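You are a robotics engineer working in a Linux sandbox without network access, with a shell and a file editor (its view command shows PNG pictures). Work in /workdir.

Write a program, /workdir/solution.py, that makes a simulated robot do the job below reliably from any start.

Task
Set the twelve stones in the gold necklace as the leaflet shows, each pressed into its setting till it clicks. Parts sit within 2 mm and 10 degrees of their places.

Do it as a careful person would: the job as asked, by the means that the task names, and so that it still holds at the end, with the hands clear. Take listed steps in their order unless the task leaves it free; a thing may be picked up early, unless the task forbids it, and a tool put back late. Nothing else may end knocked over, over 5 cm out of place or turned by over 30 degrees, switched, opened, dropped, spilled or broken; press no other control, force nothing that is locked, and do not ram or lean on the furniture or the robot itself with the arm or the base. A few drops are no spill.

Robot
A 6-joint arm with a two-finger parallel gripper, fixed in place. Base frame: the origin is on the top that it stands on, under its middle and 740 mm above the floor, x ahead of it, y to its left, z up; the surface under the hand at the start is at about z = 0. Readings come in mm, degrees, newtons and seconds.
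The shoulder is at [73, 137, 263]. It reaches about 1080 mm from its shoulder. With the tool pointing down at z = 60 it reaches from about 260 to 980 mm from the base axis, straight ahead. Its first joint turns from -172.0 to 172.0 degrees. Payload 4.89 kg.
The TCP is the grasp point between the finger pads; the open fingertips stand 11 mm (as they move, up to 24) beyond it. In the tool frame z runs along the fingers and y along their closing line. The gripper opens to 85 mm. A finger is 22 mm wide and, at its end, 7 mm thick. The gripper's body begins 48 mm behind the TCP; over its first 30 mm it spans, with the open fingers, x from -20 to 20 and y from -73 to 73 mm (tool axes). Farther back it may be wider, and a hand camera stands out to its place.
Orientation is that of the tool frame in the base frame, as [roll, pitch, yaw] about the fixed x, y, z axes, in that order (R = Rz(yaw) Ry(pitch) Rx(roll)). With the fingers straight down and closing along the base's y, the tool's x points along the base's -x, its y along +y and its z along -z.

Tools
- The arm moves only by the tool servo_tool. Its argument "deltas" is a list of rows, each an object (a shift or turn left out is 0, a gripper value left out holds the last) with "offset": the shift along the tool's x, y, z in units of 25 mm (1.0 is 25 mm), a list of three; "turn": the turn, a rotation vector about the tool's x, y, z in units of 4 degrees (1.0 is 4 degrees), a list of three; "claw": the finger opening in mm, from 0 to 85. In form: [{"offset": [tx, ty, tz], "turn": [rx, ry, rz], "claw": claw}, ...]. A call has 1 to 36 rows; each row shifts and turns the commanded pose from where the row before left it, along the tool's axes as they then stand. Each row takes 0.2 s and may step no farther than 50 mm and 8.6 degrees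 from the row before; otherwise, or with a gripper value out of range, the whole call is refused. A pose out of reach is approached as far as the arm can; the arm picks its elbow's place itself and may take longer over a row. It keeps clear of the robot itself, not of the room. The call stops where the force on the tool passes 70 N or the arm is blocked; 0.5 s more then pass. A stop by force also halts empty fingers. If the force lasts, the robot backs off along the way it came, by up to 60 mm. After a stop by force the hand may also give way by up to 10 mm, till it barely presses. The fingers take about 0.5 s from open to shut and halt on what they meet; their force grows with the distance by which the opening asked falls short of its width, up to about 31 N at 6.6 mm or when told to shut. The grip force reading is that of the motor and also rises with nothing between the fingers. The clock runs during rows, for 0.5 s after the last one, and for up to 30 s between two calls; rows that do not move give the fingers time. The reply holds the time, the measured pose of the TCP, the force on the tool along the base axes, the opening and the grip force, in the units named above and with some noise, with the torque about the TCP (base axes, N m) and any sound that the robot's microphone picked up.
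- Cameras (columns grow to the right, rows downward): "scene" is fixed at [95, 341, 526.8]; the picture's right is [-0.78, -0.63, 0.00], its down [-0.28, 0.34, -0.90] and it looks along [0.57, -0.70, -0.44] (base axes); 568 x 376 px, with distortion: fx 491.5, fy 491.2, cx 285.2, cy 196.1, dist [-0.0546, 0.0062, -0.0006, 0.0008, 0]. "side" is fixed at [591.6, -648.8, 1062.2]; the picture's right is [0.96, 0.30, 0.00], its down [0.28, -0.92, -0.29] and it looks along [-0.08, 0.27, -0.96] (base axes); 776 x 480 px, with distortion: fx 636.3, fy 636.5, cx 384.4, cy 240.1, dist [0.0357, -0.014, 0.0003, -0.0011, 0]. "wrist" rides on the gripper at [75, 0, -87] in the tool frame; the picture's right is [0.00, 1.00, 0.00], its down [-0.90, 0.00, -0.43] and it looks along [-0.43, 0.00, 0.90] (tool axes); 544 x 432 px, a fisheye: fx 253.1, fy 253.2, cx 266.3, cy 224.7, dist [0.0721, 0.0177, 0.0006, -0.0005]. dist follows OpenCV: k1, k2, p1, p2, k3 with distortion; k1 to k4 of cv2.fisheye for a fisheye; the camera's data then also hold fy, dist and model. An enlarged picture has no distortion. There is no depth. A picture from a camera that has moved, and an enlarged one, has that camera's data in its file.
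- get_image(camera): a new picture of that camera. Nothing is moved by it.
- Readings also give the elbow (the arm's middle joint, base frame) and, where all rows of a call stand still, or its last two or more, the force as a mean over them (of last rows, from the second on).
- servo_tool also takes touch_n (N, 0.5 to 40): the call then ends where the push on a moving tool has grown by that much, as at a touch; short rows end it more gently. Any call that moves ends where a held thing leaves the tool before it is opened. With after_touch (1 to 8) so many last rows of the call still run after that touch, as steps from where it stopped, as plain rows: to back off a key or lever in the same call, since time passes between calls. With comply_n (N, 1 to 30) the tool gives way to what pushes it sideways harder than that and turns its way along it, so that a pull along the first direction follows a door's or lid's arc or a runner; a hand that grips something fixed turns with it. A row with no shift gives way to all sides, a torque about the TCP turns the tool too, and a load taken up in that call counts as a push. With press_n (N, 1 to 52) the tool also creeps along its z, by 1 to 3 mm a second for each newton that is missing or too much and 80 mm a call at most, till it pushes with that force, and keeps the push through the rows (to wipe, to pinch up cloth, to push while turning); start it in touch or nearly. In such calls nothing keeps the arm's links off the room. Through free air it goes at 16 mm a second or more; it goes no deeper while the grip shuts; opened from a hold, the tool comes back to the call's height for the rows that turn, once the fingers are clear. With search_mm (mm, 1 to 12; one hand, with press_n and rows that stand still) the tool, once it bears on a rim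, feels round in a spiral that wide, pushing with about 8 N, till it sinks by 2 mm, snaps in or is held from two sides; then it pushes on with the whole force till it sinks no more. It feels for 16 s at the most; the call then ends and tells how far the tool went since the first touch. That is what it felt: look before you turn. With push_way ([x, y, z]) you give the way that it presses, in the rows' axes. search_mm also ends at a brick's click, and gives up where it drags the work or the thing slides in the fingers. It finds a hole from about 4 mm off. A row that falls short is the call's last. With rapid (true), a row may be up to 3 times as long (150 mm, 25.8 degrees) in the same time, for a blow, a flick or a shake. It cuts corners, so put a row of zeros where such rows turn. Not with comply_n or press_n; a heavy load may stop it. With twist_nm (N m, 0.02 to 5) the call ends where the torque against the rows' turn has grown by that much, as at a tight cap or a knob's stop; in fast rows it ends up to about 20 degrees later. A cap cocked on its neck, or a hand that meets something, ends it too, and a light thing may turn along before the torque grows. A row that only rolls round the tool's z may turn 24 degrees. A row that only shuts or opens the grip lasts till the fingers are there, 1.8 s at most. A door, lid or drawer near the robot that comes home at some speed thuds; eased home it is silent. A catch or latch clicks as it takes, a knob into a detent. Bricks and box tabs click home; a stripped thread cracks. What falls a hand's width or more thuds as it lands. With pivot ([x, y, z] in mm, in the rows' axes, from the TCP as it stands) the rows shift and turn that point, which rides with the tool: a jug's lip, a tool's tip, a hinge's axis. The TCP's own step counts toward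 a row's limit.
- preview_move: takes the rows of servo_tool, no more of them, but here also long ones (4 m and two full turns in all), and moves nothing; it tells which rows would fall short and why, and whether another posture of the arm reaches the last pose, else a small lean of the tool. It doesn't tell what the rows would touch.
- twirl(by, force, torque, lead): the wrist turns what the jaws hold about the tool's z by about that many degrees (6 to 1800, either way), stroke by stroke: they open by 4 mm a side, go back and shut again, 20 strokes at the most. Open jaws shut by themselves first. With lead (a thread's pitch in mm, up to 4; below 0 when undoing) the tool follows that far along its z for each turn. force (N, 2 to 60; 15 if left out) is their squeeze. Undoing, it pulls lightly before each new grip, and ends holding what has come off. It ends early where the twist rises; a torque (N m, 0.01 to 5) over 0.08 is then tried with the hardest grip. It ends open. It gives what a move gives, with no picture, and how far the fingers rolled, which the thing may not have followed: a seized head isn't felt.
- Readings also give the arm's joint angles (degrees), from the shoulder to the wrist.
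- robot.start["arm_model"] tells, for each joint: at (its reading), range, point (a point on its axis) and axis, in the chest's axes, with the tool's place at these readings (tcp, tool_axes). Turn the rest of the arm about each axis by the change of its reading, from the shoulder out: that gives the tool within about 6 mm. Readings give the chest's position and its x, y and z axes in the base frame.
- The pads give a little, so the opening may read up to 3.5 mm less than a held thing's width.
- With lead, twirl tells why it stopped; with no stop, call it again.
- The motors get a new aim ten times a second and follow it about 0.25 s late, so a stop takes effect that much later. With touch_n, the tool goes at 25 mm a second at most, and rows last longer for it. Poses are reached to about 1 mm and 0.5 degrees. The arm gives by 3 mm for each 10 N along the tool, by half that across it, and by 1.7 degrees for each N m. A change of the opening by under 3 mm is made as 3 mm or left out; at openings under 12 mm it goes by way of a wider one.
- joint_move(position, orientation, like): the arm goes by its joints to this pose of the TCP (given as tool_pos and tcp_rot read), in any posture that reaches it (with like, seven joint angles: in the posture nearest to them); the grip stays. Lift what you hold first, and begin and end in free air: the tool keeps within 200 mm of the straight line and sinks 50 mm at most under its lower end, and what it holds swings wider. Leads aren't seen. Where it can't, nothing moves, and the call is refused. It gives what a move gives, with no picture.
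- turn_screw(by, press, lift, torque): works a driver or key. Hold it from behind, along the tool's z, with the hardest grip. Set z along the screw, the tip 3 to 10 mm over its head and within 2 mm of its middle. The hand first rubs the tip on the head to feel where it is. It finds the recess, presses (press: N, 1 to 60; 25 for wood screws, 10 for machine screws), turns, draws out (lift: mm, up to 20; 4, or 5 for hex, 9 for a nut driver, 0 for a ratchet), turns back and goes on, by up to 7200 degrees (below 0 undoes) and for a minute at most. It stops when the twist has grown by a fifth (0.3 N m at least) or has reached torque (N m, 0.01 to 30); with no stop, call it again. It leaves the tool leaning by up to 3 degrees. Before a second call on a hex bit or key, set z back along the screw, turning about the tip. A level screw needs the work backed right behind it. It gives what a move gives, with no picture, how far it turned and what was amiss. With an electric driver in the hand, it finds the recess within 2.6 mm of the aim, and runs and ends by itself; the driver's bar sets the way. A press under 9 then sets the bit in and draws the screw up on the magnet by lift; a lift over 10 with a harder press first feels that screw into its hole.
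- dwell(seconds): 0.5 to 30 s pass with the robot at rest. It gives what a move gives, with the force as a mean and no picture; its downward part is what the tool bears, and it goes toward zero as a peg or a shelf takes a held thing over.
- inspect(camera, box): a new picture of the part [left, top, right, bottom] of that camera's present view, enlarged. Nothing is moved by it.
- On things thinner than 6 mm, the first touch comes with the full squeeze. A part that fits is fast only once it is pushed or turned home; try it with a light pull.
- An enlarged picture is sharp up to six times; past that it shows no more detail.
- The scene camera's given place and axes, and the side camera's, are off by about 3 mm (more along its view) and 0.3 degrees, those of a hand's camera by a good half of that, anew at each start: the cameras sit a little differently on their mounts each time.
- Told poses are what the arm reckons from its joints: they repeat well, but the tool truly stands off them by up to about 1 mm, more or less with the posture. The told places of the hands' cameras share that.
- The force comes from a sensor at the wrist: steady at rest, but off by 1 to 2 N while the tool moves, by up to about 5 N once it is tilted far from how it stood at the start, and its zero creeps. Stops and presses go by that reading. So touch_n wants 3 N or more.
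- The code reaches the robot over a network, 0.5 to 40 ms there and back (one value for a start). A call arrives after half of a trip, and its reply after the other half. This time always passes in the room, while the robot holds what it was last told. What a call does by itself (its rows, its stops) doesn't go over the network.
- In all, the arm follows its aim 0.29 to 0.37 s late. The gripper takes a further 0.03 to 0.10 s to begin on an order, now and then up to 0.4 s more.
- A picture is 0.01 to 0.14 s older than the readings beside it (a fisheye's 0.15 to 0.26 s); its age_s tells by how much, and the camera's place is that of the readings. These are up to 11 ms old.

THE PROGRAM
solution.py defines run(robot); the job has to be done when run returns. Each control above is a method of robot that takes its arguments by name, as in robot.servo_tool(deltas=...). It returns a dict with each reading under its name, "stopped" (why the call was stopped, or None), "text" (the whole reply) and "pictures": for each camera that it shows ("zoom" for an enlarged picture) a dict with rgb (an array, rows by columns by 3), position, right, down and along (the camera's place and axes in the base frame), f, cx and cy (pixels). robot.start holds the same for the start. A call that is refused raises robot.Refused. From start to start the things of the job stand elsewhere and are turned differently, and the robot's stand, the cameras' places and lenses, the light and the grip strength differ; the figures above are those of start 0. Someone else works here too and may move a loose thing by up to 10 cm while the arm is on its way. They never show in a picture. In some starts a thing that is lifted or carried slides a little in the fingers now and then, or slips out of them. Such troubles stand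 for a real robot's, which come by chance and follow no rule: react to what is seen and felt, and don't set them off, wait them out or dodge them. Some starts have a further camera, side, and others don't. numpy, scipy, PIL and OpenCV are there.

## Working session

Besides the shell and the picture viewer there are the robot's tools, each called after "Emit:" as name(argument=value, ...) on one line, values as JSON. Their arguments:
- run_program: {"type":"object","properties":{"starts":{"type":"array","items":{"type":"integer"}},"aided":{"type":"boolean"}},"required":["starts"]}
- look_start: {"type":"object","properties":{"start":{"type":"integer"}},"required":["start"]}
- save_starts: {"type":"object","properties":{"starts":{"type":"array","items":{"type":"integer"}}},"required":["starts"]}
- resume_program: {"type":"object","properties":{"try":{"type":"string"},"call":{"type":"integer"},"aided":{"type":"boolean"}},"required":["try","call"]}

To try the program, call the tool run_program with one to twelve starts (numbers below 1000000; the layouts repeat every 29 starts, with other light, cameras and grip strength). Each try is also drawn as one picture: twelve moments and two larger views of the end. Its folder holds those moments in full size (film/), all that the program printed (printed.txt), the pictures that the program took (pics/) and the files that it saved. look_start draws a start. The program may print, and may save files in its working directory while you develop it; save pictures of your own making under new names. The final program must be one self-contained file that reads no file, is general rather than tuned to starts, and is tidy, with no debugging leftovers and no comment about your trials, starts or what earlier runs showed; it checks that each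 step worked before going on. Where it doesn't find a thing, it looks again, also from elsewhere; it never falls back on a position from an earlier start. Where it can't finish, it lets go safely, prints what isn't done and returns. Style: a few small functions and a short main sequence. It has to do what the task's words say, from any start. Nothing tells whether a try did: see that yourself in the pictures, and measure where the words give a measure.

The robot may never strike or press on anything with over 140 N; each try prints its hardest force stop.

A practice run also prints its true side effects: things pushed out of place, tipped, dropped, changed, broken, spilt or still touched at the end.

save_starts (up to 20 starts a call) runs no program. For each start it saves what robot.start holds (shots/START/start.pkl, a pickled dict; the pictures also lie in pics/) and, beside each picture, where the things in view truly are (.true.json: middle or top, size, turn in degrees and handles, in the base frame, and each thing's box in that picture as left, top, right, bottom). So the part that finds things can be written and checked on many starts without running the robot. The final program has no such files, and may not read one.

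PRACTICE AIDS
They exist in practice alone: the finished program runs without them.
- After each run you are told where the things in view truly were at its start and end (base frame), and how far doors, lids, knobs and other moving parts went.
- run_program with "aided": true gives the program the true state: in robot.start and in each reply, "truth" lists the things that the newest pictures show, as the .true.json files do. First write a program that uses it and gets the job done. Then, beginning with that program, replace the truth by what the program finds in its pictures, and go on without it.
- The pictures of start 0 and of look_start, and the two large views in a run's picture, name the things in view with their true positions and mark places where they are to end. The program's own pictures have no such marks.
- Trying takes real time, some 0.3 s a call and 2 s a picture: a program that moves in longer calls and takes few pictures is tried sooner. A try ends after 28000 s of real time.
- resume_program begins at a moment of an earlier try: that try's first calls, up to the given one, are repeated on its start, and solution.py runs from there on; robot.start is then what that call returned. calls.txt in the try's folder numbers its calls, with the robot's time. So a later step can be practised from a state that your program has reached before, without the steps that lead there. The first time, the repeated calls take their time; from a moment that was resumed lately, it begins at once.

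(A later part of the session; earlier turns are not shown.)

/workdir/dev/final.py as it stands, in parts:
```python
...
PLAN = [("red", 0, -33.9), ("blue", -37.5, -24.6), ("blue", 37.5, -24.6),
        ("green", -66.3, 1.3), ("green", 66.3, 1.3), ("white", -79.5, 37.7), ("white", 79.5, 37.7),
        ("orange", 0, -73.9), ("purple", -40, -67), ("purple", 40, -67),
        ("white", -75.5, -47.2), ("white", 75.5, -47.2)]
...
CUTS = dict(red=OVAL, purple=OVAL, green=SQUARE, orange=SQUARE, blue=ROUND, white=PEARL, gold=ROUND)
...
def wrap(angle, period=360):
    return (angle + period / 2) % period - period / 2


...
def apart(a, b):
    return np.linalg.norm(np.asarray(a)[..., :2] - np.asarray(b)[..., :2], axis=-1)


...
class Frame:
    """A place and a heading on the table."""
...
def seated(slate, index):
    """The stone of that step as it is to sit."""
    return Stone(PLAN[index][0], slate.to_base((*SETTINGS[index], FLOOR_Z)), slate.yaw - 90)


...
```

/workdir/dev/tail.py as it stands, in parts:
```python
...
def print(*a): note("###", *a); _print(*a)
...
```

Emit:
run_program(starts=[1001,1002,1003,1004,1005,1006,1007,1008,1009,1010], aided=false)

```text
start 1001: the program ran to its end; ended at 480 s after 259 calls; force stops 0; side effects: none; picture: runs/025_start1001/film.png
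truly, at the start (base frame, mm): white pearl button middle [423.0, -142.0, 6.0], turned -31.0 degrees; square green stone middle [307.0, -263.0, 6.0], turned -67.0 degrees; round blue stone middle [487.0, -400.0, 6.0], turned -89.0 degrees; oval red stone middle [622.0, 2.0, 6.0], turned -171.0 degrees; round blue stone middle [547.0, -460.0, 6.0], turned -48.0 degrees; square green stone middle [743.0, -418.0, 6.0], turned -34.0 degrees; white pearl button middle [794.0, -504.0, 6.0], turned -132.0 degrees; white pearl button middle [666.0, -573.0, 6.0], turned -50.0 degrees; oval purple stone middle [378.0, -135.0, 6.0], turned -50.0 degrees; square orange stone middle [428.0, -222.0, 6.0], turned -69.0 degrees; oval purple stone middle [496.0, -138.0, 6.0], turned 117.0 degrees; white pearl button middle [710.0, -482.0, 6.0], turned -161.0 degrees; sun catcher leaflet middle [314.0, 328.0, 133.0], turned -45.0 degrees; gold spacer bead middle [362.0, 46.0, 5.0], turned 17.0 degrees; white pearl bead middle [325.0, 83.0, 8.0], turned -173.0 degrees; blue barrel bead middle [330.0, 10.0, 10.0], turned 79.0 degrees
truly, at the end (base frame, mm): white pearl button middle [571.0, -206.0, 24.0], turned -32.0 degrees; square green stone middle [554.0, -241.0, 24.0], turned -46.0 degrees; round blue stone middle [556.0, -280.0, 24.0], turned -89.0 degrees; oval red stone middle [576.0, -313.0, 24.0], turned 135.0 degrees; round blue stone middle [609.0, -333.0, 24.0], turned -47.0 degrees; square green stone middle [648.0, -335.0, 24.0], turned -46.0 degrees; white pearl button middle [620.0, -376.0, 24.0], turned -132.0 degrees; white pearl button middle [513.0, -269.0, 24.0], turned -50.0 degrees; oval purple stone middle [581.0, -365.0, 24.0], turned -44.0 degrees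; square orange stone middle [548.0, -341.0, 24.0], turned -45.0 degrees; oval purple stone middle [524.0, -308.0, 24.0], turned 135.0 degrees; white pearl button middle [683.0, -319.0, 24.0], turned -160.0 degrees; setting slate middle [600.0, -289.0, 10.0], turned -45.0 degrees; necklace leaflet middle [843.0, -131.0, 133.0], turned -47.0 degrees
All twelve stones are set.

start 1002: the program ran to its end; ended at 492 s after 289 calls; force stops 0; side effects: none; picture: runs/025_start1002/film.png
truly, at the start (base frame, mm): white pearl button middle [457.0, -69.0, 6.0], turned -163.0 degrees; square green stone middle [405.0, -389.0, 6.0], turned 175.0 degrees; round blue stone middle [730.0, -529.0, 6.0], turned -94.0 degrees; oval red stone middle [497.0, -402.0, 6.0], turned -115.0 degrees; round blue stone middle [453.0, -221.0, 6.0], turned 100.0 degrees; square green stone middle [594.0, -441.0, 6.0], turned -55.0 degrees; white pearl button middle [816.0, -497.0, 6.0], turned -17.0 degrees; white pearl button middle [741.0, -388.0, 6.0], turned -155.0 degrees; oval purple stone middle [430.0, -172.0, 6.0], turned -24.0 degrees; square orange stone middle [382.0, -320.0, 6.0], turned 162.0 degrees; oval purple stone middle [513.0, -123.0, 6.0], turned -26.0 degrees; white pearl button middle [668.0, -577.0, 6.0], turned 154.0 degrees; setting slate middle [636.0, -255.0, 10.0], turned -45.0 degrees
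truly, at the end (base frame, mm): white pearl button middle [606.0, -171.0, 24.0], turned -164.0 degrees; square green stone middle [683.0, -301.0, 24.0], turned 135.0 degrees; round blue stone middle [644.0, -298.0, 24.0], turned -95.0 degrees; oval red stone middle [611.0, -278.0, 24.0], turned -44.0 degrees; round blue stone middle [591.0, -245.0, 24.0], turned 101.0 degrees; square green stone middle [589.0, -206.0, 24.0], turned -45.0 degrees; white pearl button middle [655.0, -341.0, 24.0], turned -16.0 degrees; white pearl button middle [718.0, -284.0, 24.0], turned -155.0 degrees; oval purple stone middle [616.0, -330.0, 24.0], turned -44.0 degrees; square orange stone middle [583.0, -306.0, 24.0], turned 135.0 degrees; oval purple stone middle [559.0, -273.0, 24.0], turned -44.0 degrees; white pearl button middle [548.0, -234.0, 24.0], turned 154.0 degrees; setting slate middle [635.0, -254.0, 10.0], turned -45.0 degrees; necklace leaflet middle [839.0, -53.0, 133.0], turned -50.0 degrees
With 0 stones set: the red stone is not where it was
All twelve stones are set.

start 1003: the program ran to its end; ended at 434 s after 260 calls; force stops 0; side effects: none; picture: runs/025_start1003/film.png
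truly, at the start (base frame, mm): white pearl button middle [716.0, -382.0, 6.0], turned -142.0 degrees; square green stone middle [474.0, -159.0, 6.0], turned 85.0 degrees; round blue stone middle [721.0, -507.0, 6.0], turned 163.0 degrees; oval red stone middle [569.0, -111.0, 6.0], turned -139.0 degrees; round blue stone middle [834.0, -535.0, 6.0], turned 15.0 degrees; square green stone middle [816.0, -456.0, 6.0], turned 155.0 degrees; white pearl button middle [406.0, -302.0, 6.0], turned -42.0 degrees; white pearl button middle [586.0, -408.0, 6.0], turned -161.0 degrees; oval purple stone middle [420.0, -169.0, 6.0], turned -179.0 degrees; square orange stone middle [519.0, -147.0, 6.0], turned 67.0 degrees; oval purple stone middle [529.0, -21.0, 6.0], turned 163.0 degrees; white pearl button middle [585.0, -517.0, 6.0], turned -92.0 degrees; setting slate middle [636.0, -255.0, 10.0], turned -45.0 degrees
truly, at the end (base frame, mm): white pearl button middle [717.0, -284.0, 24.0], turned -142.0 degrees; square green stone middle [589.0, -206.0, 24.0], turned 44.0 degrees; round blue stone middle [590.0, -244.0, 24.0], turned 164.0 degrees; oval red stone middle [610.0, -278.0, 24.0], turned 136.0 degrees; round blue stone middle [643.0, -298.0, 24.0], turned -26.0 degrees; square green stone middle [682.0, -300.0, 24.0], turned 135.0 degrees; white pearl button middle [548.0, -233.0, 24.0], turned -42.0 degrees; white pearl button middle [605.0, -171.0, 24.0], turned -161.0 degrees; oval purple stone middle [558.0, -272.0, 24.0], turned 136.0 degrees; square orange stone middle [582.0, -306.0, 24.0], turned 46.0 degrees; oval purple stone middle [615.0, -329.0, 24.0], turned 135.0 degrees; white pearl button middle [654.0, -341.0, 24.0], turned -92.0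 degrees; setting slate middle [634.0, -254.0, 10.0], turned -45.0 degrees; necklace leaflet middle [835.0, -102.0, 133.0], turned -52.0 degrees
All twelve stones are set.

start 1004: the program ran to its end; ended at 471 s after 262 calls; force stops 0; side effects: none; picture: runs/025_start1004/film.png
truly, at the start (base frame, mm): white pearl button middle [507.0, -116.0, 6.0], turned 58.0 degrees; square green stone middle [462.0, -159.0, 6.0], turned -89.0 degrees; round blue stone middle [748.0, -419.0, 6.0], turned -166.0 degrees; oval red stone middle [470.0, -363.0, 6.0], turned 82.0 degrees; round blue stone middle [852.0, -446.0, 6.0], turned 65.0 degrees; square green stone middle [564.0, -441.0, 6.0], turned 116.0 degrees; white pearl button middle [529.0, -372.0, 6.0], turned 51.0 degrees; white pearl button middle [793.0, -561.0, 6.0], turned 50.0 degrees; oval purple stone middle [405.0, -320.0, 6.0], turned -114.0 degrees; square orange stone middle [587.0, -117.0, 6.0], turned 96.0 degrees; oval purple stone middle [463.0, -242.0, 6.0], turned 51.0 degrees; white pearl button middle [929.0, -393.0, 6.0], turned 13.0 degrees; blue barrel bead middle [401.0, 10.0, 10.0], turned 79.0 degrees; gold spacer bead middle [433.0, 46.0, 5.0], turned 17.0 degrees; white pearl bead middle [363.0, -27.0, 8.0], turned 123.0 degrees; white pearl bead middle [396.0, 83.0, 8.0], turned -173.0 degrees
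truly, at the end (base frame, mm): white pearl button middle [641.0, -207.0, 24.0], turned 57.0 degrees; square green stone middle [624.0, -242.0, 24.0], turned -45.0 degrees; round blue stone middle [626.0, -281.0, 24.0], turned 169.0 degrees; oval red stone middle [646.0, -314.0, 24.0], turned 136.0 degrees; round blue stone middle [679.0, -334.0, 24.0], turned 67.0 degrees; square green stone middle [718.0, -336.0, 24.0], turned 135.0 degrees; white pearl button middle [583.0, -270.0, 24.0], turned 54.0 degrees; white pearl button middle [689.0, -377.0, 24.0], turned -4.0 degrees; oval purple stone middle [650.0, -366.0, 24.0], turned -45.0 degrees; square orange stone middle [618.0, -342.0, 24.0], turned 134.0 degrees; oval purple stone middle [594.0, -309.0, 24.0], turned 136.0 degrees; white pearl button middle [753.0, -320.0, 24.0], turned -7.0 degrees; setting slate middle [670.0, -290.0, 10.0], turned -45.0 degrees; necklace leaflet middle [833.0, -113.0, 133.0], turned -47.0 degrees
All twelve stones are set.

start 1005: the program ran to its end; ended at 427 s after 242 calls; force stops 0; side effects: none; picture: runs/025_start1005/film.png
truly, at the start (base frame, mm): white pearl button middle [234.0, 432.0, 6.0], turned -17.0 degrees; square green stone middle [161.0, 458.0, 6.0], turned -96.0 degrees; round blue stone middle [444.0, 812.0, 6.0], turned -5.0 degrees; oval red stone middle [27.0, 376.0, 6.0], turned 118.0 degrees; round blue stone middle [420.0, 511.0, 6.0], turned 36.0 degrees; square green stone middle [307.0, 848.0, 6.0], turned -43.0 degrees; white pearl button middle [455.0, 865.0, 6.0], turned -91.0 degrees; white pearl button middle [387.0, 728.0, 6.0], turned 83.0 degrees; oval purple stone middle [0.0, 598.0, 6.0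], turned 133.0 degrees; square orange stone middle [151.0, 516.0, 6.0], turned 20.0 degrees; oval purple stone middle [55.0, 488.0, 6.0], turned -157.0 degrees; white pearl button middle [563.0, 716.0, 6.0], turned -29.0 degrees; teal crystal drop middle [31.0, 291.0, 19.0], turned -135.0 degrees
truly, at the end (base frame, mm): white pearl button middle [171.0, 606.0, 24.0], turned -17.0 degrees; square green stone middle [206.0, 589.0, 24.0], turned -135.0 degrees; round blue stone middle [298.0, 644.0, 24.0], turned -5.0 degrees; oval red stone middle [278.0, 611.0, 24.0], turned 45.0 degrees; round blue stone middle [245.0, 591.0, 24.0], turned 37.0 degrees; square green stone middle [300.0, 682.0, 24.0], turned -45.0 degrees; white pearl button middle [341.0, 654.0, 24.0], turned -122.0 degrees; white pearl button middle [284.0, 718.0, 24.0], turned 83.0 degrees; oval purple stone middle [330.0, 615.0, 24.0], turned 45.0 degrees; square orange stone middle [306.0, 582.0, 24.0], turned 45.0 degrees; oval purple stone middle [273.0, 559.0, 24.0], turned -133.0 degrees; white pearl button middle [234.0, 548.0, 24.0], turned -29.0 degrees; setting slate middle [254.0, 635.0, 10.0], turned 45.0 degrees; necklace leaflet middle [128.0, 902.0, 133.0], turned 51.0 degrees
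All twelve stones are set.

start 1006: the program ran to its end; ended at 497 s after 304 calls; force stops 0; side effects: none; picture: runs/025_start1006/film.png
truly, at the start (base frame, mm): white pearl button middle [554.0, -425.0, 6.0], turned -160.0 degrees; square green stone middle [583.0, 18.0, 6.0], turned 29.0 degrees; round blue stone middle [605.0, -464.0, 6.0], turned -22.0 degrees; oval red stone middle [506.0, -115.0, 6.0], turned -71.0 degrees; round blue stone middle [860.0, -313.0, 6.0], turned 98.0 degrees; square green stone middle [750.0, -422.0, 6.0], turned 169.0 degrees; white pearl button middle [785.0, -545.0, 6.0], turned 162.0 degrees; white pearl button middle [965.0, -339.0, 6.0], turned 19.0 degrees; oval purple stone middle [372.0, -239.0, 6.0], turned 87.0 degrees; square orange stone middle [460.0, -361.0, 6.0], turned 176.0 degrees; oval purple stone middle [595.0, -106.0, 6.0], turned -88.0 degrees; white pearl button middle [926.0, -490.0, 6.0], turned -170.0 degrees
truly, at the end (base frame, mm): white pearl button middle [641.0, -206.0, 24.0], turned -160.0 degrees; square green stone middle [718.0, -335.0, 24.0], turned 45.0 degrees; round blue stone middle [627.0, -280.0, 24.0], turned -22.0 degrees; oval red stone middle [647.0, -313.0, 24.0], turned -45.0 degrees; round blue stone middle [680.0, -333.0, 24.0], turned 98.0 degrees; square green stone middle [625.0, -241.0, 24.0], turned 134.0 degrees; white pearl button middle [584.0, -269.0, 24.0], turned 162.0 degrees; white pearl button middle [753.0, -319.0, 24.0], turned -51.0 degrees; oval purple stone middle [651.0, -365.0, 24.0], turned 135.0 degrees; square orange stone middle [618.0, -341.0, 24.0], turned 134.0 degrees; oval purple stone middle [595.0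, -308.0, 24.0], turned -45.0 degrees; white pearl button middle [690.0, -376.0, 24.0], turned 162.0 degrees; setting slate middle [671.0, -289.0, 10.0], turned -45.0 degrees; necklace leaflet middle [843.0, -96.0, 133.0], turned -45.0 degrees
All twelve stones are set.

start 1007: the program ran to its end; ended at 428 s after 267 calls; force stops 0; side effects: none; picture: runs/025_start1007/film.png
truly, at the start (base frame, mm): white pearl button middle [552.0, -123.0, 6.0], turned -30.0 degrees; square green stone middle [781.0, -424.0, 6.0], turned 139.0 degrees; round blue stone middle [530.0, -419.0, 6.0], turned -64.0 degrees; oval red stone middle [429.0, -352.0, 6.0], turned 137.0 degrees; round blue stone middle [770.0, -470.0, 6.0], turned -103.0 degrees; square green stone middle [736.0, -540.0, 6.0], turned -77.0 degrees; white pearl button middle [792.0, -513.0, 6.0], turned 168.0 degrees; white pearl button middle [847.0, -446.0, 6.0], turned -105.0 degrees; oval purple stone middle [514.0, -519.0, 6.0], turned 149.0 degrees; square orange stone middle [439.0, -109.0, 6.0], turned -114.0 degrees; oval purple stone middle [514.0, -198.0, 6.0], turned 16.0 degrees; white pearl button middle [859.0, -386.0, 6.0], turned 1.0 degrees
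truly, at the end (base frame, mm): white pearl button middle [607.0, -242.0, 24.0], turned -30.0 degrees; square green stone middle [684.0, -371.0, 24.0], turned 135.0 degrees; round blue stone middle [592.0, -315.0, 24.0], turned -63.0 degrees; oval red stone middle [612.0, -348.0, 24.0], turned 136.0 degrees; round blue stone middle [645.0, -369.0, 24.0], turned -103.0 degrees; square green stone middle [590.0, -277.0, 24.0], turned -45.0 degrees; white pearl button middle [549.0, -304.0, 24.0], turned 169.0 degrees; white pearl button middle [656.0, -411.0, 24.0], turned -105.0 degrees; oval purple stone middle [617.0, -400.0, 24.0], turned 135.0 degrees; square orange stone middle [583.0, -377.0, 24.0], turned -136.0 degrees; oval purple stone middle [560.0, -343.0, 24.0], turned -45.0 degrees; white pearl button middle [719.0, -354.0, 24.0], turned 1.0 degrees; setting slate middle [636.0, -325.0, 10.0], turned -45.0 degrees; necklace leaflet middle [851.0, -155.0, 133.0], turned -51.0 degrees
All twelve stones are set.

start 1008: the program ran to its end; ended at 466 s after 267 calls; force stops 0; side effects: none; picture: runs/025_start1008/film.png
truly, at the start (base frame, mm): white pearl button middle [466.0, -276.0, 6.0], turned -70.0 degrees; square green stone middle [712.0, -400.0, 6.0], turned -170.0 degrees; round blue stone middle [880.0, -359.0, 6.0], turned -27.0 degrees; oval red stone middle [393.0, -279.0, 6.0], turned -102.0 degrees; round blue stone middle [668.0, -448.0, 6.0], turned -2.0 degrees; square green stone middle [764.0, -423.0, 6.0], turned 148.0 degrees; white pearl button middle [969.0, -319.0, 6.0], turned -160.0 degrees; white pearl button middle [927.0, -372.0, 6.0], turned 11.0 degrees; oval purple stone middle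 [552.0, -62.0, 6.0], turned 143.0 degrees; square orange stone middle [451.0, -75.0, 6.0], turned -33.0 degrees; oval purple stone middle [467.0, -132.0, 6.0], turned -138.0 degrees; white pearl button middle [843.0, -432.0, 6.0], turned -108.0 degrees
truly, at the end (base frame, mm): white pearl button middle [604.0, -171.0, 24.0], turned -70.0 degrees; square green stone middle [588.0, -206.0, 24.0], turned -134.0 degrees; round blue stone middle [643.0, -298.0, 24.0], turned -27.0 degrees; oval red stone middle [610.0, -278.0, 24.0], turned -43.0 degrees; round blue stone middle [590.0, -245.0, 24.0], turned -16.0 degrees; square green stone middle [682.0, -299.0, 24.0], turned 135.0 degrees; white pearl button middle [654.0, -340.0, 24.0], turned 124.0 degrees; white pearl button middle [547.0, -234.0, 24.0], turned -38.0 degrees; oval purple stone middle [615.0, -329.0, 24.0], turned 135.0 degrees; square orange stone middle [582.0, -306.0, 24.0], turned -45.0 degrees; oval purple stone middle [558.0, -273.0, 24.0], turned -43.0 degrees; white pearl button middle [717.0, -283.0, 24.0], turned -108.0 degrees; setting slate middle [634.0, -254.0, 10.0], turned -45.0 degrees; necklace leaflet middle [854.0, -78.0, 133.0], turned -51.0 degrees
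All twelve stones are set.

start 1009: the program ran to its end; ended at 471 s after 285 calls; force stops 0; side effects: none; picture: runs/025_start1009/film.png
truly, at the start (base frame, mm): white pearl button middle [495.0, -451.0, 6.0], turned 42.0 degrees; square green stone middle [503.0, -203.0, 6.0], turned -151.0 degrees; round blue stone middle [501.0, -362.0, 6.0], turned 55.0 degrees; oval red stone middle [648.0, -135.0, 6.0], turned 71.0 degrees; round blue stone middle [868.0, -437.0, 6.0], turned 59.0 degrees; square green stone middle [993.0, -386.0, 6.0], turned -53.0 degrees; white pearl button middle [780.0, -537.0, 6.0], turned -19.0 degrees; white pearl button middle [655.0, -629.0, 6.0], turned 94.0 degrees; oval purple stone middle [527.0, -149.0, 6.0], turned -135.0 degrees; square orange stone middle [616.0, -61.0, 6.0], turned 61.0 degrees; oval purple stone middle [383.0, -262.0, 6.0], turned 62.0 degrees; white pearl button middle [919.0, -449.0, 6.0], turned 156.0 degrees; teal crystal drop middle [362.0, -101.0, 19.0], turned 135.0 degrees; white pearl bead middle [322.0, -59.0, 8.0], turned 90.0 degrees; white pearl bead middle [399.0, -62.0, 8.0], turned 123.0 degrees; purple round bead middle [284.0, -22.0, 9.0], turned 109.0 degrees
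truly, at the end (base frame, mm): white pearl button middle [677.0, -242.0, 24.0], turned 42.0 degrees; square green stone middle [661.0, -277.0, 24.0], turned -135.0 degrees; round blue stone middle [663.0, -316.0, 24.0], turned 56.0 degrees; oval red stone middle [683.0, -349.0, 24.0], turned 135.0 degrees; round blue stone middle [716.0, -369.0, 24.0], turned -10.0 degrees; square green stone middle [754.0, -371.0, 24.0], turned -45.0 degrees; white pearl button middle [620.0, -305.0, 24.0], turned -18.0 degrees; white pearl button middle [726.0, -412.0, 24.0], turned 95.0 degrees; oval purple stone middle [631.0, -344.0, 24.0], turned -45.0 degrees; square orange stone middle [654.0, -377.0, 24.0], turned 45.0 degrees; oval purple stone middle [687.0, -401.0, 24.0], turned 135.0 degrees; white pearl button middle [790.0, -355.0, 24.0], turned 132.0 degrees; setting slate middle [707.0, -325.0, 10.0], turned -45.0 degrees; necklace leaflet middle [825.0, -78.0, 133.0], turned -47.0 degrees
All twelve stones are set.

start 1010: the program ran to its end; ended at 431 s after 255 calls; force stops 0; side effects: none; picture: runs/025_start1010/film.png
truly, at the start (base frame, mm): white pearl button middle [429.0, -278.0, 6.0], turned -103.0 degrees; square green stone middle [496.0, -53.0, 6.0], turned -49.0 degrees; round blue stone middle [611.0, -541.0, 6.0], turned 75.0 degrees; oval red stone middle [422.0, -153.0, 6.0], turned -125.0 degrees; round blue stone middle [874.0, -452.0, 6.0], turned 103.0 degrees; square green stone middle [719.0, -385.0, 6.0], turned 141.0 degrees; white pearl button middle [820.0, -393.0, 6.0], turned 104.0 degrees; white pearl button middle [817.0, -447.0, 6.0], turned -54.0 degrees; oval purple stone middle [516.0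, -117.0, 6.0], turned 128.0 degrees; square orange stone middle [549.0, -72.0, 6.0], turned -58.0 degrees; oval purple stone middle [600.0, -84.0, 6.0], turned -14.0 degrees; white pearl button middle [911.0, -365.0, 6.0], turned -68.0 degrees; blue barrel bead middle [366.0, 46.0, 10.0], turned 79.0 degrees; white pearl bead middle [328.0, 9.0, 8.0], turned 123.0 degrees; gold spacer bead middle [397.0, 81.0, 5.0], turned 17.0 degrees; teal crystal drop middle [291.0, -31.0, 19.0], turned 135.0 degrees
truly, at the end (base frame, mm): white pearl button middle [606.0, -171.0, 24.0], turned -102.0 degrees; square green stone middle [589.0, -206.0, 24.0], turned -45.0 degrees; round blue stone middle [591.0, -245.0, 24.0], turned 75.0 degrees; oval red stone middle [611.0, -278.0, 24.0], turned -44.0 degrees; round blue stone middle [644.0, -298.0, 24.0], turned 68.0 degrees; square green stone middle [683.0, -300.0, 24.0], turned 136.0 degrees; white pearl button middle [718.0, -284.0, 24.0], turned 103.0 degrees; white pearl button middle [549.0, -234.0, 24.0], turned -55.0 degrees; oval purple stone middle [616.0, -330.0, 24.0], turned 135.0 degrees; square orange stone middle [583.0, -306.0, 24.0], turned -46.0 degrees; oval purple stone middle [560.0, -273.0, 24.0], turned -44.0 degrees; white pearl button middle [655.0, -341.0, 24.0], turned -127.0 degrees; setting slate middle [635.0, -254.0, 10.0], turned -45.0 degrees; necklace leaflet middle [737.0, -13.0, 133.0], turned -45.0 degrees
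All twelve stones are set.
```

```bash
cd /workdir; md5sum solution.py; ls runs/025_start1002 runs/025_start1002/film | head -40; cat runs/025_start1002/printed.txt; head -3 runs/025_start1002/calls.txt
```

```text
d4c3db44e53b2615c479175d80bebd3a  solution.py
runs/025_start1002:
calls.txt
film
film.png
pics
printed.txt
solution.py

runs/025_start1002/film:
00_0s.png
01_23s.png
02_49s.png
03_74s.png
04_101s.png
05_127s.png
06_171s.png
07_213s.png
08_268s.png
09_331s.png
10_409s.png
11_492s.png
With 0 stones set: the red stone is not where it was
All twelve stones are set.
1 1.3 s servo_tool
2 2.4 s servo_tool
3 2.4 s get_image
```

View /workdir/runs/025_start1002/film.png

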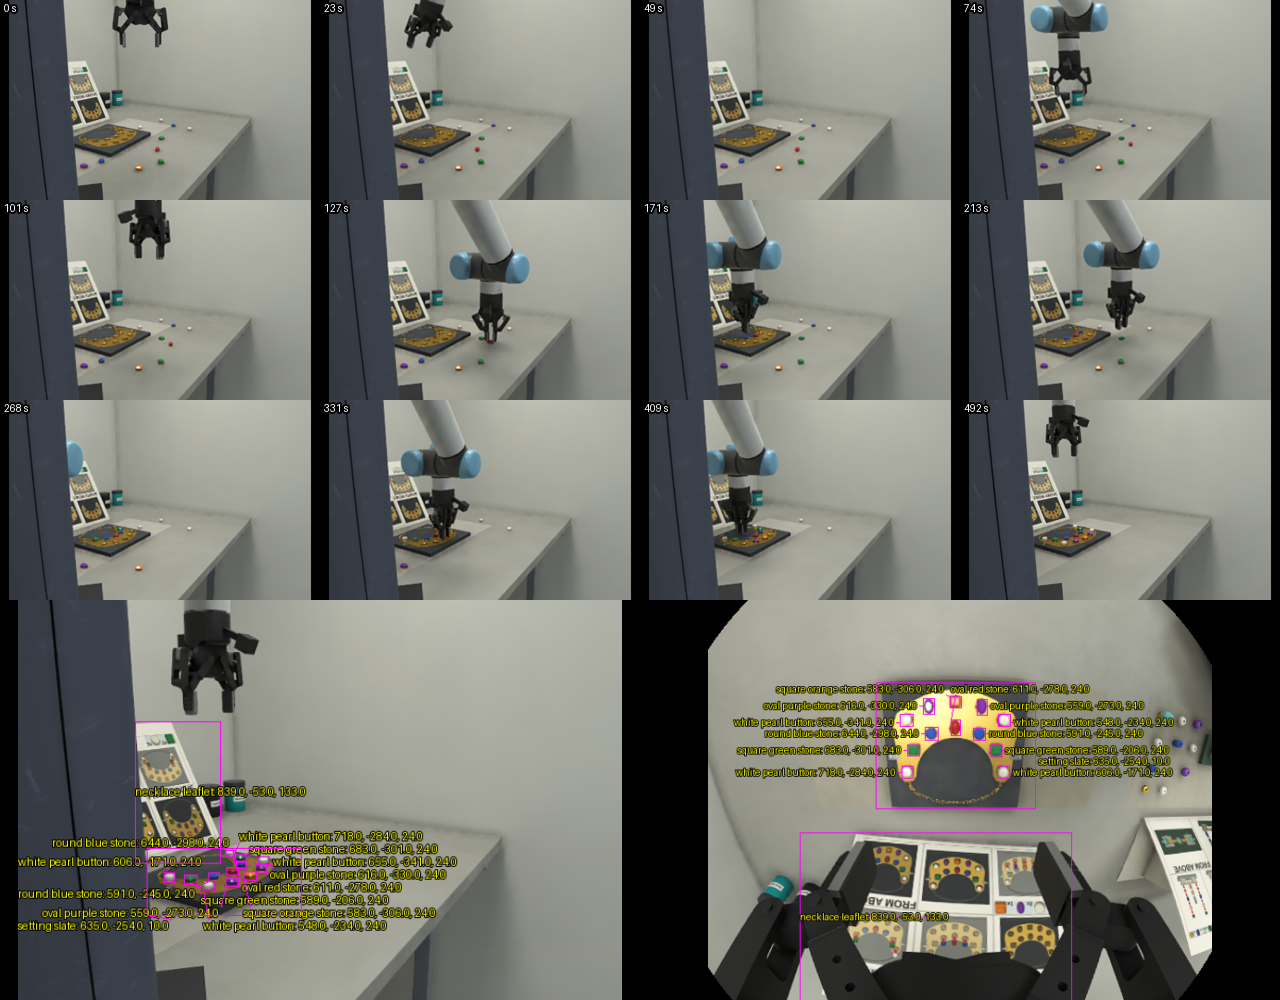

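```bash
cd /workdir/dev; cat > measure.py <<'EOF'
import sys, numpy as np, final as F
# line: start slate_x slate_y slate_yaw | x y turn for: white green blue red blue green white white purple orange purple white
COL="white green blue red blue green white white purple orange purple white".split()
for line in sys.stdin:
    if not line.strip(): continue
    a,b=line.split('|'); n,x,y,yaw=map(float,a.split()); s=F.Frame(x,y,yaw)
    v=np.array(b.split(),float).reshape(12,3); used=set(); d=[]; t=[]
    for c,(px,py,turn) in zip(COL,v):
        i=min((i for i in F.STEPS if F.PLAN[i][0]==c),key=lambda i:F.apart(F.seated(s,i).place,(px,py)))
        used.add(i); d.append(F.apart(F.seated(s,i).place,(px,py)))
        p=F.CUTS[c].period; t.append(abs(F.wrap(turn-yaw,p)) if p>1 else 0)
    print(int(n),'settings filled',len(used),'worst mm',round(max(d),1),'worst deg',max(t))
EOF
python3 measure.py <<'EOF'
1001 600 -289 -45 | 571 -206 -32 554 -241 -46 556 -280 -89 576 -313 135 609 -333 -47 648 -335 -46 620 -376 -132 513 -269 -50 581 -365 -44 548 -341 -45 524 -308 135 683 -319 -160
1002 635 -254 -45 | 606 -171 -164 683 -301 135 644 -298 -95 611 -278 -44 591 -245 101 589 -206 -45 655 -341 -16 718 -284 -155 616 -330 -44 583 -306 135 559 -273 -44 548 -234 154
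1003 634 -254 -45 | 717 -284 -142 589 -206 44 590 -244 164 610 -278 136 643 -298 -26 682 -300 135 548 -233 -42 605 -171 -161 558 -272 136 582 -306 46 615 -329 135 654 -341 -92
1004 670 -290 -45 | 641 -207 57 624 -242 -45 626 -281 169 646 -314 136 679 -334 67 718 -336 135 583 -270 54 689 -377 -4 650 -366 -45 618 -342 134 594 -309 136 753 -320 -7
1005 254 635 45 | 171 606 -17 206 589 -135 298 644 -5 278 611 45 245 591 37 300 682 -45 341 654 -122 284 718 83 330 615 45 306 582 45 273 559 -133 234 548 -29
1006 671 -289 -45 | 641 -206 -160 718 -335 45 627 -280 -22 647 -313 -45 680 -333 98 625 -241 134 584 -269 162 753 -319 -51 651 -365 135 618 -341 134 595 -308 -45 690 -376 162
1007 636 -325 -45 | 607 -242 -30 684 -371 135 592 -315 -63 612 -348 136 645 -369 -103 590 -277 -45 549 -304 169 656 -411 -105 617 -400 135 583 -377 -136 560 -343 -45 719 -354 1
1008 634 -254 -45 | 604 -171 -70 588 -206 -134 643 -298 -27 610 -278 -43 590 -245 -16 682 -299 135 654 -340 124 547 -234 -38 615 -329 135 582 -306 -45 558 -273 -43 717 -283 -108
1009 707 -325 -45 | 677 -242 42 661 -277 -135 663 -316 56 683 -349 135 716 -369 -10 754 -371 -45 620 -305 -18 726 -412 95 631 -344 -45 654 -377 45 687 -401 135 790 -355 132
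1010 635 -254 -45 | 606 -171 -102 589 -206 -45 591 -245 75 611 -278 -44 644 -298 68 683 -300 136 718 -284 103 549 -234 -55 616 -330 135 583 -306 -46 560 -273 -44 655 -341 -127
EOF
```

```text
1001 settings filled 12 worst mm 0.6 worst deg 1.0
1002 settings filled 12 worst mm 1.1 worst deg 1.0
1003 settings filled 12 worst mm 1.2 worst deg 1.0
1004 settings filled 12 worst mm 1.0 worst deg 1.0
1005 settings filled 12 worst mm 1.0 worst deg 2.0
1006 settings filled 12 worst mm 1.0 worst deg 1.0
1007 settings filled 12 worst mm 1.1 worst deg 1.0
1008 settings filled 12 worst mm 1.0 worst deg 2.0
1009 settings filled 12 worst mm 1.0 worst deg 0
1010 settings filled 12 worst mm 0.8 worst deg 1.0
```

Emit:
run_program(starts=[1011,1012,1013,1014,1015,1016,1017,1018,1019], aided=false)

```text
start 1011: the program ran to its end; ended at 488 s after 299 calls; force stops 0; side effects: none; picture: runs/026_start1011/film.png
truly, at the start (base frame, mm): white pearl button middle [567.0, -74.0, 6.0], turned -32.0 degrees; square green stone middle [470.0, -360.0, 6.0], turned -179.0 degrees; round blue stone middle [491.0, -459.0, 6.0], turned 107.0 degrees; oval red stone middle [432.0, -195.0, 6.0], turned -55.0 degrees; round blue stone middle [537.0, -608.0, 6.0], turned 140.0 degrees; square green stone middle [544.0, -545.0, 6.0], turned 74.0 degrees; white pearl button middle [813.0, -466.0, 6.0], turned -26.0 degrees; white pearl button middle [739.0, -486.0, 6.0], turned -145.0 degrees; oval purple stone middle [375.0, -286.0, 6.0], turned -126.0 degrees; square orange stone middle [499.0, -222.0, 6.0], turned 146.0 degrees; oval purple stone middle [511.0, -179.0, 6.0], turned -22.0 degrees; white pearl button middle [862.0, -516.0, 6.0], turned 22.0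 degrees; necklace leaflet middle [816.0, -100.0, 133.0], turned -40.0 degrees; setting slate middle [636.0, -325.0, 10.0], turned -45.0 degrees; gold spacer bead middle [397.0, 10.0, 5.0], turned 17.0 degrees; blue barrel bead middle [366.0, -25.0, 10.0], turned 79.0 degrees
truly, at the end (base frame, mm): white pearl button middle [606.0, -241.0, 24.0], turned -31.0 degrees; square green stone middle [589.0, -276.0, 24.0], turned 135.0 degrees; round blue stone middle [591.0, -315.0, 24.0], turned 107.0 degrees; oval red stone middle [611.0, -348.0, 24.0], turned -45.0 degrees; round blue stone middle [644.0, -368.0, 24.0], turned 140.0 degrees; square green stone middle [682.0, -371.0, 24.0], turned 45.0 degrees; white pearl button middle [548.0, -304.0, 24.0], turned -26.0 degrees; white pearl button middle [717.0, -355.0, 24.0], turned -145.0 degrees; oval purple stone middle [615.0, -400.0, 24.0], turned -46.0 degrees; square orange stone middle [582.0, -376.0, 24.0], turned 135.0 degrees; oval purple stone middle [559.0, -343.0, 24.0], turned -44.0 degrees; white pearl button middle [654.0, -411.0, 24.0], turned 13.0 degrees; setting slate middle [635.0, -324.0, 10.0], turned -45.0 degrees; necklace leaflet middle [816.0, -100.0, 133.0], turned -40.0 degrees
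All twelve stones are set.

start 1012: the program ran to its end; ended at 535 s after 305 calls; force stops 0; side effects: none; picture: runs/026_start1012/film.png
truly, at the start (base frame, mm): white pearl button middle [607.0, -561.0, 6.0], turned 157.0 degrees; square green stone middle [280.0, -290.0, 6.0], turned -159.0 degrees; round blue stone middle [868.0, -589.0, 6.0], turned 20.0 degrees; oval red stone middle [499.0, -414.0, 6.0], turned -64.0 degrees; round blue stone middle [829.0, -613.0, 6.0], turned 4.0 degrees; square green stone middle [791.0, -535.0, 6.0], turned 109.0 degrees; white pearl button middle [511.0, -474.0, 6.0], turned -1.0 degrees; white pearl button middle [874.0, -364.0, 6.0], turned 179.0 degrees; oval purple stone middle [550.0, -181.0, 6.0], turned -98.0 degrees; square orange stone middle [514.0, -114.0, 6.0], turned -109.0 degrees; oval purple stone middle [468.0, -458.0, 6.0], turned 5.0 degrees; white pearl button middle [842.0, -396.0, 6.0], turned 104.0 degrees; setting slate middle [636.0, -325.0, 10.0], turned -45.0 degrees; blue barrel bead middle [366.0, -25.0, 10.0], turned 79.0 degrees; white pearl bead middle [328.0, -62.0, 8.0], turned 123.0 degrees; teal crystal drop middle [291.0, -101.0, 19.0], turned 135.0 degrees
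truly, at the end (base frame, mm): white pearl button middle [549.0, -305.0, 24.0], turned 157.0 degrees; square green stone middle [590.0, -277.0, 24.0], turned -135.0 degrees; round blue stone middle [645.0, -369.0, 24.0], turned 6.0 degrees; oval red stone middle [612.0, -349.0, 24.0], turned -44.0 degrees; round blue stone middle [592.0, -316.0, 24.0], turned -10.0 degrees; square green stone middle [684.0, -371.0, 24.0], turned 135.0 degrees; white pearl button middle [606.0, -242.0, 24.0], turned 0.0 degrees; white pearl button middle [656.0, -412.0, 24.0], turned -179.0 degrees; oval purple stone middle [617.0, -401.0, 24.0], turned 136.0 degrees; square orange stone middle [583.0, -377.0, 24.0], turned -135.0 degrees; oval purple stone middle [560.0, -344.0, 24.0], turned -45.0 degrees; white pearl button middle [719.0, -355.0, 24.0], turned 104.0 degrees; setting slate middle [636.0, -325.0, 10.0], turned -45.0 degrees; necklace leaflet middle [903.0, -192.0, 133.0], turned -48.0 degrees
With 0 stones set: the red stone is not where it was
All twelve stones are set.

start 1013: the program ran to its end; ended at 434 s after 249 calls; force stops 0; side effects: none; picture: runs/026_start1013/film.png
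truly, at the start (base frame, mm): white pearl button middle [399.0, -78.0, 6.0], turned 96.0 degrees; square green stone middle [457.0, -122.0, 6.0], turned 115.0 degrees; round blue stone middle [671.0, -518.0, 6.0], turned -173.0 degrees; oval red stone middle [500.0, -140.0, 6.0], turned 18.0 degrees; round blue stone middle [766.0, -419.0, 6.0], turned 9.0 degrees; square green stone middle [799.0, -474.0, 6.0], turned 94.0 degrees; white pearl button middle [591.0, -404.0, 6.0], turned 29.0 degrees; white pearl button middle [541.0, -436.0, 6.0], turned -163.0 degrees; oval purple stone middle [531.0, 52.0, 6.0], turned 35.0 degrees; square orange stone middle [581.0, -17.0, 6.0], turned -154.0 degrees; oval purple stone middle [392.0, -320.0, 6.0], turned -139.0 degrees; white pearl button middle [887.0, -403.0, 6.0], turned -126.0 degrees; gold spacer bead middle [397.0, 81.0, 5.0], turned 17.0 degrees; white pearl bead middle [361.0, 118.0, 8.0], turned -173.0 degrees; blue barrel bead middle [366.0, 46.0, 10.0], turned 79.0 degrees; sun catcher leaflet middle [349.0, 363.0, 133.0], turned -45.0 degrees
truly, at the end (base frame, mm): white pearl button middle [606.0, -171.0, 24.0], turned 96.0 degrees; square green stone middle [590.0, -206.0, 24.0], turned 136.0 degrees; round blue stone middle [645.0, -298.0, 24.0], turned -170.0 degrees; oval red stone middle [612.0, -278.0, 24.0], turned -42.0 degrees; round blue stone middle [592.0, -245.0, 24.0], turned 11.0 degrees; square green stone middle [683.0, -300.0, 24.0], turned 137.0 degrees; white pearl button middle [718.0, -284.0, 24.0], turned 30.0 degrees; white pearl button middle [549.0, -234.0, 24.0], turned -162.0 degrees; oval purple stone middle [616.0, -330.0, 24.0], turned -44.0 degrees; square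 orange stone middle [583.0, -306.0, 24.0], turned -135.0 degrees; oval purple stone middle [560.0, -273.0, 24.0], turned -44.0 degrees; white pearl button middle [655.0, -341.0, 24.0], turned 164.0 degrees; setting slate middle [636.0, -254.0, 10.0], turned -45.0 degrees; necklace leaflet middle [879.0, -89.0, 133.0], turned -45.0 degrees
All twelve stones are set.

start 1014: the program ran to its end; ended at 592 s after 332 calls; force stops 0; side effects: none; picture: runs/026_start1014/film.png
truly, at the start (base frame, mm): white pearl button middle [440.0, -350.0, 6.0], turned 20.0 degrees; square green stone middle [564.0, -412.0, 6.0], turned -59.0 degrees; round blue stone middle [507.0, -430.0, 6.0], turned -17.0 degrees; oval red stone middle [474.0, 7.0, 6.0], turned 83.0 degrees; round blue stone middle [824.0, -592.0, 6.0], turned -148.0 degrees; square green stone middle [972.0, -401.0, 6.0], turned -149.0 degrees; white pearl button middle [796.0, -448.0, 6.0], turned 82.0 degrees; white pearl button middle [650.0, -546.0, 6.0], turned -112.0 degrees; oval purple stone middle [516.0, -206.0, 6.0], turned -7.0 degrees; square orange stone middle [499.0, -255.0, 6.0], turned 10.0 degrees; oval purple stone middle [699.0, -48.0, 6.0], turned 168.0 degrees; white pearl button middle [749.0, -473.0, 6.0], turned 145.0 degrees; blue barrel bead middle [401.0, 10.0, 10.0], turned 79.0 degrees; gold spacer bead middle [433.0, 46.0, 5.0], turned 17.0 degrees; white pearl bead middle [363.0, -27.0, 8.0], turned 123.0 degrees; white pearl bead middle [396.0, 83.0, 8.0], turned -173.0 degrees
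truly, at the end (base frame, mm): white pearl button middle [641.0, -207.0, 24.0], turned 21.0 degrees; square green stone middle [625.0, -242.0, 24.0], turned -45.0 degrees; round blue stone middle [626.0, -281.0, 24.0], turned -16.0 degrees; oval red stone middle [646.0, -314.0, 24.0], turned 136.0 degrees; round blue stone middle [679.0, -334.0, 24.0], turned -168.0 degrees; square green stone middle [718.0, -336.0, 24.0], turned 135.0 degrees; white pearl button middle [753.0, -320.0, 24.0], turned 82.0 degrees; white pearl button middle [690.0, -377.0, 24.0], turned -112.0 degrees; oval purple stone middle [595.0, -309.0, 24.0], turned -45.0 degrees; square orange stone middle [618.0, -342.0, 24.0], turned 45.0 degrees; oval purple stone middle [651.0, -366.0, 24.0], turned 133.0 degrees; white pearl button middle [584.0, -270.0, 24.0], turned 146.0 degrees; setting slate middle [670.0, -290.0, 10.0], turned -45.0 degrees; necklace leaflet middle [926.0, -165.0, 133.0], turned -47.0 degrees
With 8 stones set: the purple stone is not where it was
All twelve stones are set.

start 1015: the program ran to its end; ended at 529 s after 303 calls; force stops 0; side effects: none; picture: runs/026_start1015/film.png
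truly, at the start (base frame, mm): white pearl button middle [463.0, -201.0, 6.0], turned 47.0 degrees; square green stone middle [338.0, -232.0, 6.0], turned -45.0 degrees; round blue stone middle [635.0, -584.0, 6.0], turned -158.0 degrees; oval red stone middle [472.0, -252.0, 6.0], turned 61.0 degrees; round blue stone middle [815.0, -542.0, 6.0], turned 75.0 degrees; square green stone middle [818.0, -424.0, 6.0], turned 11.0 degrees; white pearl button middle [745.0, -441.0, 6.0], turned -149.0 degrees; white pearl button middle [536.0, -456.0, 6.0], turned 31.0 degrees; oval purple stone middle [471.0, -417.0, 6.0], turned 121.0 degrees; square orange stone middle [359.0, -285.0, 6.0], turned -120.0 degrees; oval purple stone middle [373.0, -339.0, 6.0], turned 147.0 degrees; white pearl button middle [486.0, -467.0, 6.0], turned -126.0 degrees
truly, at the end (base frame, mm): white pearl button middle [605.0, -241.0, 24.0], turned 47.0 degrees; square green stone middle [589.0, -276.0, 24.0], turned -45.0 degrees; round blue stone middle [591.0, -315.0, 24.0], turned -160.0 degrees; oval red stone middle [610.0, -348.0, 24.0], turned 134.0 degrees; round blue stone middle [644.0, -368.0, 24.0], turned 34.0 degrees; square green stone middle [682.0, -370.0, 24.0], turned 46.0 degrees; white pearl button middle [717.0, -354.0, 24.0], turned -148.0 degrees; white pearl button middle [548.0, -304.0, 24.0], turned 30.0 degrees; oval purple stone middle [559.0, -343.0, 24.0], turned 135.0 degrees; square orange stone middle [582.0, -376.0, 24.0], turned -135.0 degrees; oval purple stone middle [615.0, -400.0, 24.0], turned 136.0 degrees; white pearl button middle [654.0, -411.0, 24.0], turned -127.0 degrees; setting slate middle [635.0, -324.0, 10.0], turned -45.0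 degrees; necklace leaflet middle [765.0, -97.0, 133.0], turned -37.0 degrees
With 1 stones set: the blue stone is not where it was
All twelve stones are set.

start 1016: the program ran to its end; ended at 451 s after 254 calls; force stops 0; side effects: none; picture: runs/026_start1016/film.png
truly, at the start (base frame, mm): white pearl button middle [450.0, -207.0, 6.0], turned -168.0 degrees; square green stone middle [358.0, -94.0, 6.0], turned -141.0 degrees; round blue stone middle [775.0, -388.0, 6.0], turned 42.0 degrees; oval red stone middle [501.0, -119.0, 6.0], turned 130.0 degrees; round blue stone middle [738.0, -504.0, 6.0], turned 159.0 degrees; square green stone middle [735.0, -406.0, 6.0], turned 125.0 degrees; white pearl button middle [853.0, -542.0, 6.0], turned 162.0 degrees; white pearl button middle [487.0, -439.0, 6.0], turned -167.0 degrees; oval purple stone middle [554.0, -90.0, 6.0], turned -72.0 degrees; square orange stone middle [444.0, -363.0, 6.0], turned 99.0 degrees; oval purple stone middle [487.0, -170.0, 6.0], turned 166.0 degrees; white pearl button middle [660.0, -443.0, 6.0], turned -15.0 degrees; setting slate middle [636.0, -255.0, 10.0], turned -45.0 degrees; teal crystal drop middle [291.0, -31.0, 19.0], turned 135.0 degrees; white pearl bead middle [328.0, 9.0, 8.0], turned 123.0 degrees; blue barrel bead middle [366.0, 46.0, 10.0], turned 79.0 degrees
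truly, at the end (base frame, mm): white pearl button middle [607.0, -171.0, 24.0], turned -169.0 degrees; square green stone middle [684.0, -300.0, 24.0], turned -134.0 degrees; round blue stone middle [592.0, -245.0, 24.0], turned 43.0 degrees; oval red stone middle [612.0, -278.0, 24.0], turned 136.0 degrees; round blue stone middle [645.0, -298.0, 24.0], turned 161.0 degrees; square green stone middle [590.0, -206.0, 24.0], turned 134.0 degrees; white pearl button middle [656.0, -341.0, 24.0], turned 132.0 degrees; white pearl button middle [549.0, -234.0, 24.0], turned -167.0 degrees; oval purple stone middle [617.0, -330.0, 24.0], turned -44.0 degrees; square orange stone middle [584.0, -307.0, 24.0], turned 135.0 degrees; oval purple stone middle [560.0, -273.0, 24.0], turned 135.0 degrees; white pearl button middle [719.0, -284.0, 24.0], turned -13.0 degrees; setting slate middle [636.0, -254.0, 10.0], turned -45.0 degrees; necklace leaflet middle [861.0, -115.0, 133.0], turned -37.0 degrees
All twelve stones are set.

start 1017: the program ran to its end; ended at 399 s after 239 calls; force stops 0; side effects: none; picture: runs/026_start1017/film.png
truly, at the start (base frame, mm): white pearl button middle [474.0, -40.0, 6.0], turned -69.0 degrees; square green stone middle [798.0, -427.0, 6.0], turned -9.0 degrees; round blue stone middle [738.0, -445.0, 6.0], turned 98.0 degrees; oval red stone middle [478.0, -178.0, 6.0], turned -176.0 degrees; round blue stone middle [672.0, -532.0, 6.0], turned 126.0 degrees; square green stone middle [532.0, -485.0, 6.0], turned -84.0 degrees; white pearl button middle [766.0, -519.0, 6.0], turned -167.0 degrees; white pearl button middle [836.0, -383.0, 6.0], turned 81.0 degrees; oval purple stone middle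 [464.0, -375.0, 6.0], turned 164.0 degrees; square orange stone middle [412.0, -178.0, 6.0], turned 101.0 degrees; oval purple stone middle [385.0, -247.0, 6.0], turned -150.0 degrees; white pearl button middle [444.0, -460.0, 6.0], turned 42.0 degrees; sun catcher leaflet middle [349.0, 293.0, 133.0], turned -45.0 degrees; white pearl bead middle [361.0, 47.0, 8.0], turned -173.0 degrees; gold spacer bead middle [397.0, 10.0, 5.0], turned 17.0 degrees; blue barrel bead middle [366.0, -25.0, 10.0], turned 79.0 degrees
truly, at the end (base frame, mm): white pearl button middle [606.0, -241.0, 24.0], turned -69.0 degrees; square green stone middle [683.0, -370.0, 24.0], turned -44.0 degrees; round blue stone middle [591.0, -315.0, 24.0], turned 98.0 degrees; oval red stone middle [611.0, -348.0, 24.0], turned 135.0 degrees; round blue stone middle [644.0, -368.0, 24.0], turned 126.0 degrees; square green stone middle [590.0, -276.0, 24.0], turned -45.0 degrees; white pearl button middle [655.0, -411.0, 24.0], turned -167.0 degrees; white pearl button middle [718.0, -354.0, 24.0], turned 80.0 degrees; oval purple stone middle [560.0, -343.0, 24.0], turned 136.0 degrees; square orange stone middle [583.0, -376.0, 24.0], turned 135.0 degrees; oval purple stone middle [616.0, -400.0, 24.0], turned -45.0 degrees; white pearl button middle [549.0, -304.0, 24.0], turned 32.0 degrees; setting slate middle [635.0, -324.0, 10.0], turned -45.0 degrees; necklace leaflet middle [840.0, -170.0, 133.0], turned -50.0 degrees
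All twelve stones are set.

start 1018: the program ran to its end; ended at 458 s after 268 calls; force stops 0; side effects: none; picture: runs/026_start1018/film.png
truly, at the start (base frame, mm): white pearl button middle [461.0, -225.0, 6.0], turned 123.0 degrees; square green stone middle [450.0, -115.0, 6.0], turned -65.0 degrees; round blue stone middle [820.0, -283.0, 6.0], turned 47.0 degrees; oval red stone middle [557.0, -67.0, 6.0], turned -86.0 degrees; round blue stone middle [633.0, -480.0, 6.0], turned 65.0 degrees; square green stone middle [596.0, -519.0, 6.0], turned 111.0 degrees; white pearl button middle [781.0, -471.0, 6.0], turned -165.0 degrees; white pearl button middle [812.0, -411.0, 6.0], turned 101.0 degrees; oval purple stone middle [369.0, -238.0, 6.0], turned -153.0 degrees; square orange stone middle [553.0, 5.0, 6.0], turned -75.0 degrees; oval purple stone middle [511.0, -134.0, 6.0], turned 41.0 degrees; white pearl button middle [947.0, -418.0, 6.0], turned 55.0 degrees; setting slate middle [636.0, -255.0, 10.0], turned -45.0 degrees; teal crystal drop middle [291.0, -31.0, 19.0], turned 135.0 degrees; white pearl bead middle [328.0, 9.0, 8.0], turned 123.0 degrees; blue barrel bead middle [366.0, 46.0, 10.0], turned 79.0 degrees
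truly, at the end (base frame, mm): white pearl button middle [606.0, -171.0, 24.0], turned 112.0 degrees; square green stone middle [589.0, -206.0, 24.0], turned -45.0 degrees; round blue stone middle [591.0, -245.0, 24.0], turned 48.0 degrees; oval red stone middle [611.0, -278.0, 24.0], turned -44.0 degrees; round blue stone middle [644.0, -298.0, 24.0], turned 65.0 degrees; square green stone middle [683.0, -300.0, 24.0], turned 135.0 degrees; white pearl button middle [548.0, -234.0, 24.0], turned -166.0 degrees; white pearl button middle [718.0, -284.0, 24.0], turned 101.0 degrees; oval purple stone middle [616.0, -330.0, 24.0], turned -43.0 degrees; square orange stone middle [583.0, -306.0, 24.0], turned -45.0 degrees; oval purple stone middle [559.0, -273.0, 24.0], turned 137.0 degrees; white pearl button middle [655.0, -341.0, 24.0], turned 25.0 degrees; setting slate middle [635.0, -254.0, 10.0], turned -45.0 degrees; necklace leaflet middle [838.0, -93.0, 133.0], turned -50.0 degrees
All twelve stones are set.

start 1019: the program ran to its end; ended at 544 s after 334 calls; force stops 0; side effects: none; picture: runs/026_start1019/film.png
truly, at the start (base frame, mm): white pearl button middle [411.0, -365.0, 6.0], turned 16.0 degrees; square green stone middle [529.0, -372.0, 6.0], turned -146.0 degrees; round blue stone middle [628.0, -132.0, 6.0], turned 37.0 degrees; oval red stone middle [858.0, -418.0, 6.0], turned -22.0 degrees; round blue stone middle [780.0, -551.0, 6.0], turned -142.0 degrees; square green stone middle [847.0, -667.0, 6.0], turned 100.0 degrees; white pearl button middle [920.0, -403.0, 6.0], turned 176.0 degrees; white pearl button middle [826.0, -469.0, 6.0], turned 170.0 degrees; oval purple stone middle [517.0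, -164.0, 6.0], turned 1.0 degrees; square orange stone middle [528.0, -39.0, 6.0], turned 97.0 degrees; oval purple stone middle [569.0, -180.0, 6.0], turned -160.0 degrees; white pearl button middle [617.0, -498.0, 6.0], turned -13.0 degrees
truly, at the end (base frame, mm): white pearl button middle [619.0, -304.0, 24.0], turned 15.0 degrees; square green stone middle [660.0, -276.0, 24.0], turned -136.0 degrees; round blue stone middle [662.0, -315.0, 24.0], turned 38.0 degrees; oval red stone middle [682.0, -348.0, 24.0], turned -45.0 degrees; round blue stone middle [715.0, -368.0, 24.0], turned -142.0 degrees; square green stone middle [753.0, -370.0, 24.0], turned 45.0 degrees; white pearl button middle [725.0, -411.0, 24.0], turned 141.0 degrees; white pearl button middle [788.0, -354.0, 24.0], turned 170.0 degrees; oval purple stone middle [686.0, -400.0, 24.0], turned -44.0 degrees; square orange stone middle [653.0, -377.0, 24.0], turned 133.0 degrees; oval purple stone middle [630.0, -343.0, 24.0], turned 135.0 degrees; white pearl button middle [676.0, -241.0, 24.0], turned -11.0 degrees; setting slate middle [706.0, -324.0, 10.0], turned -45.0 degrees; necklace leaflet middle [929.0, -146.0, 133.0], turned -50.0 degrees
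With 5 stones set: the white stone is not where it was
All twelve stones are set.
```

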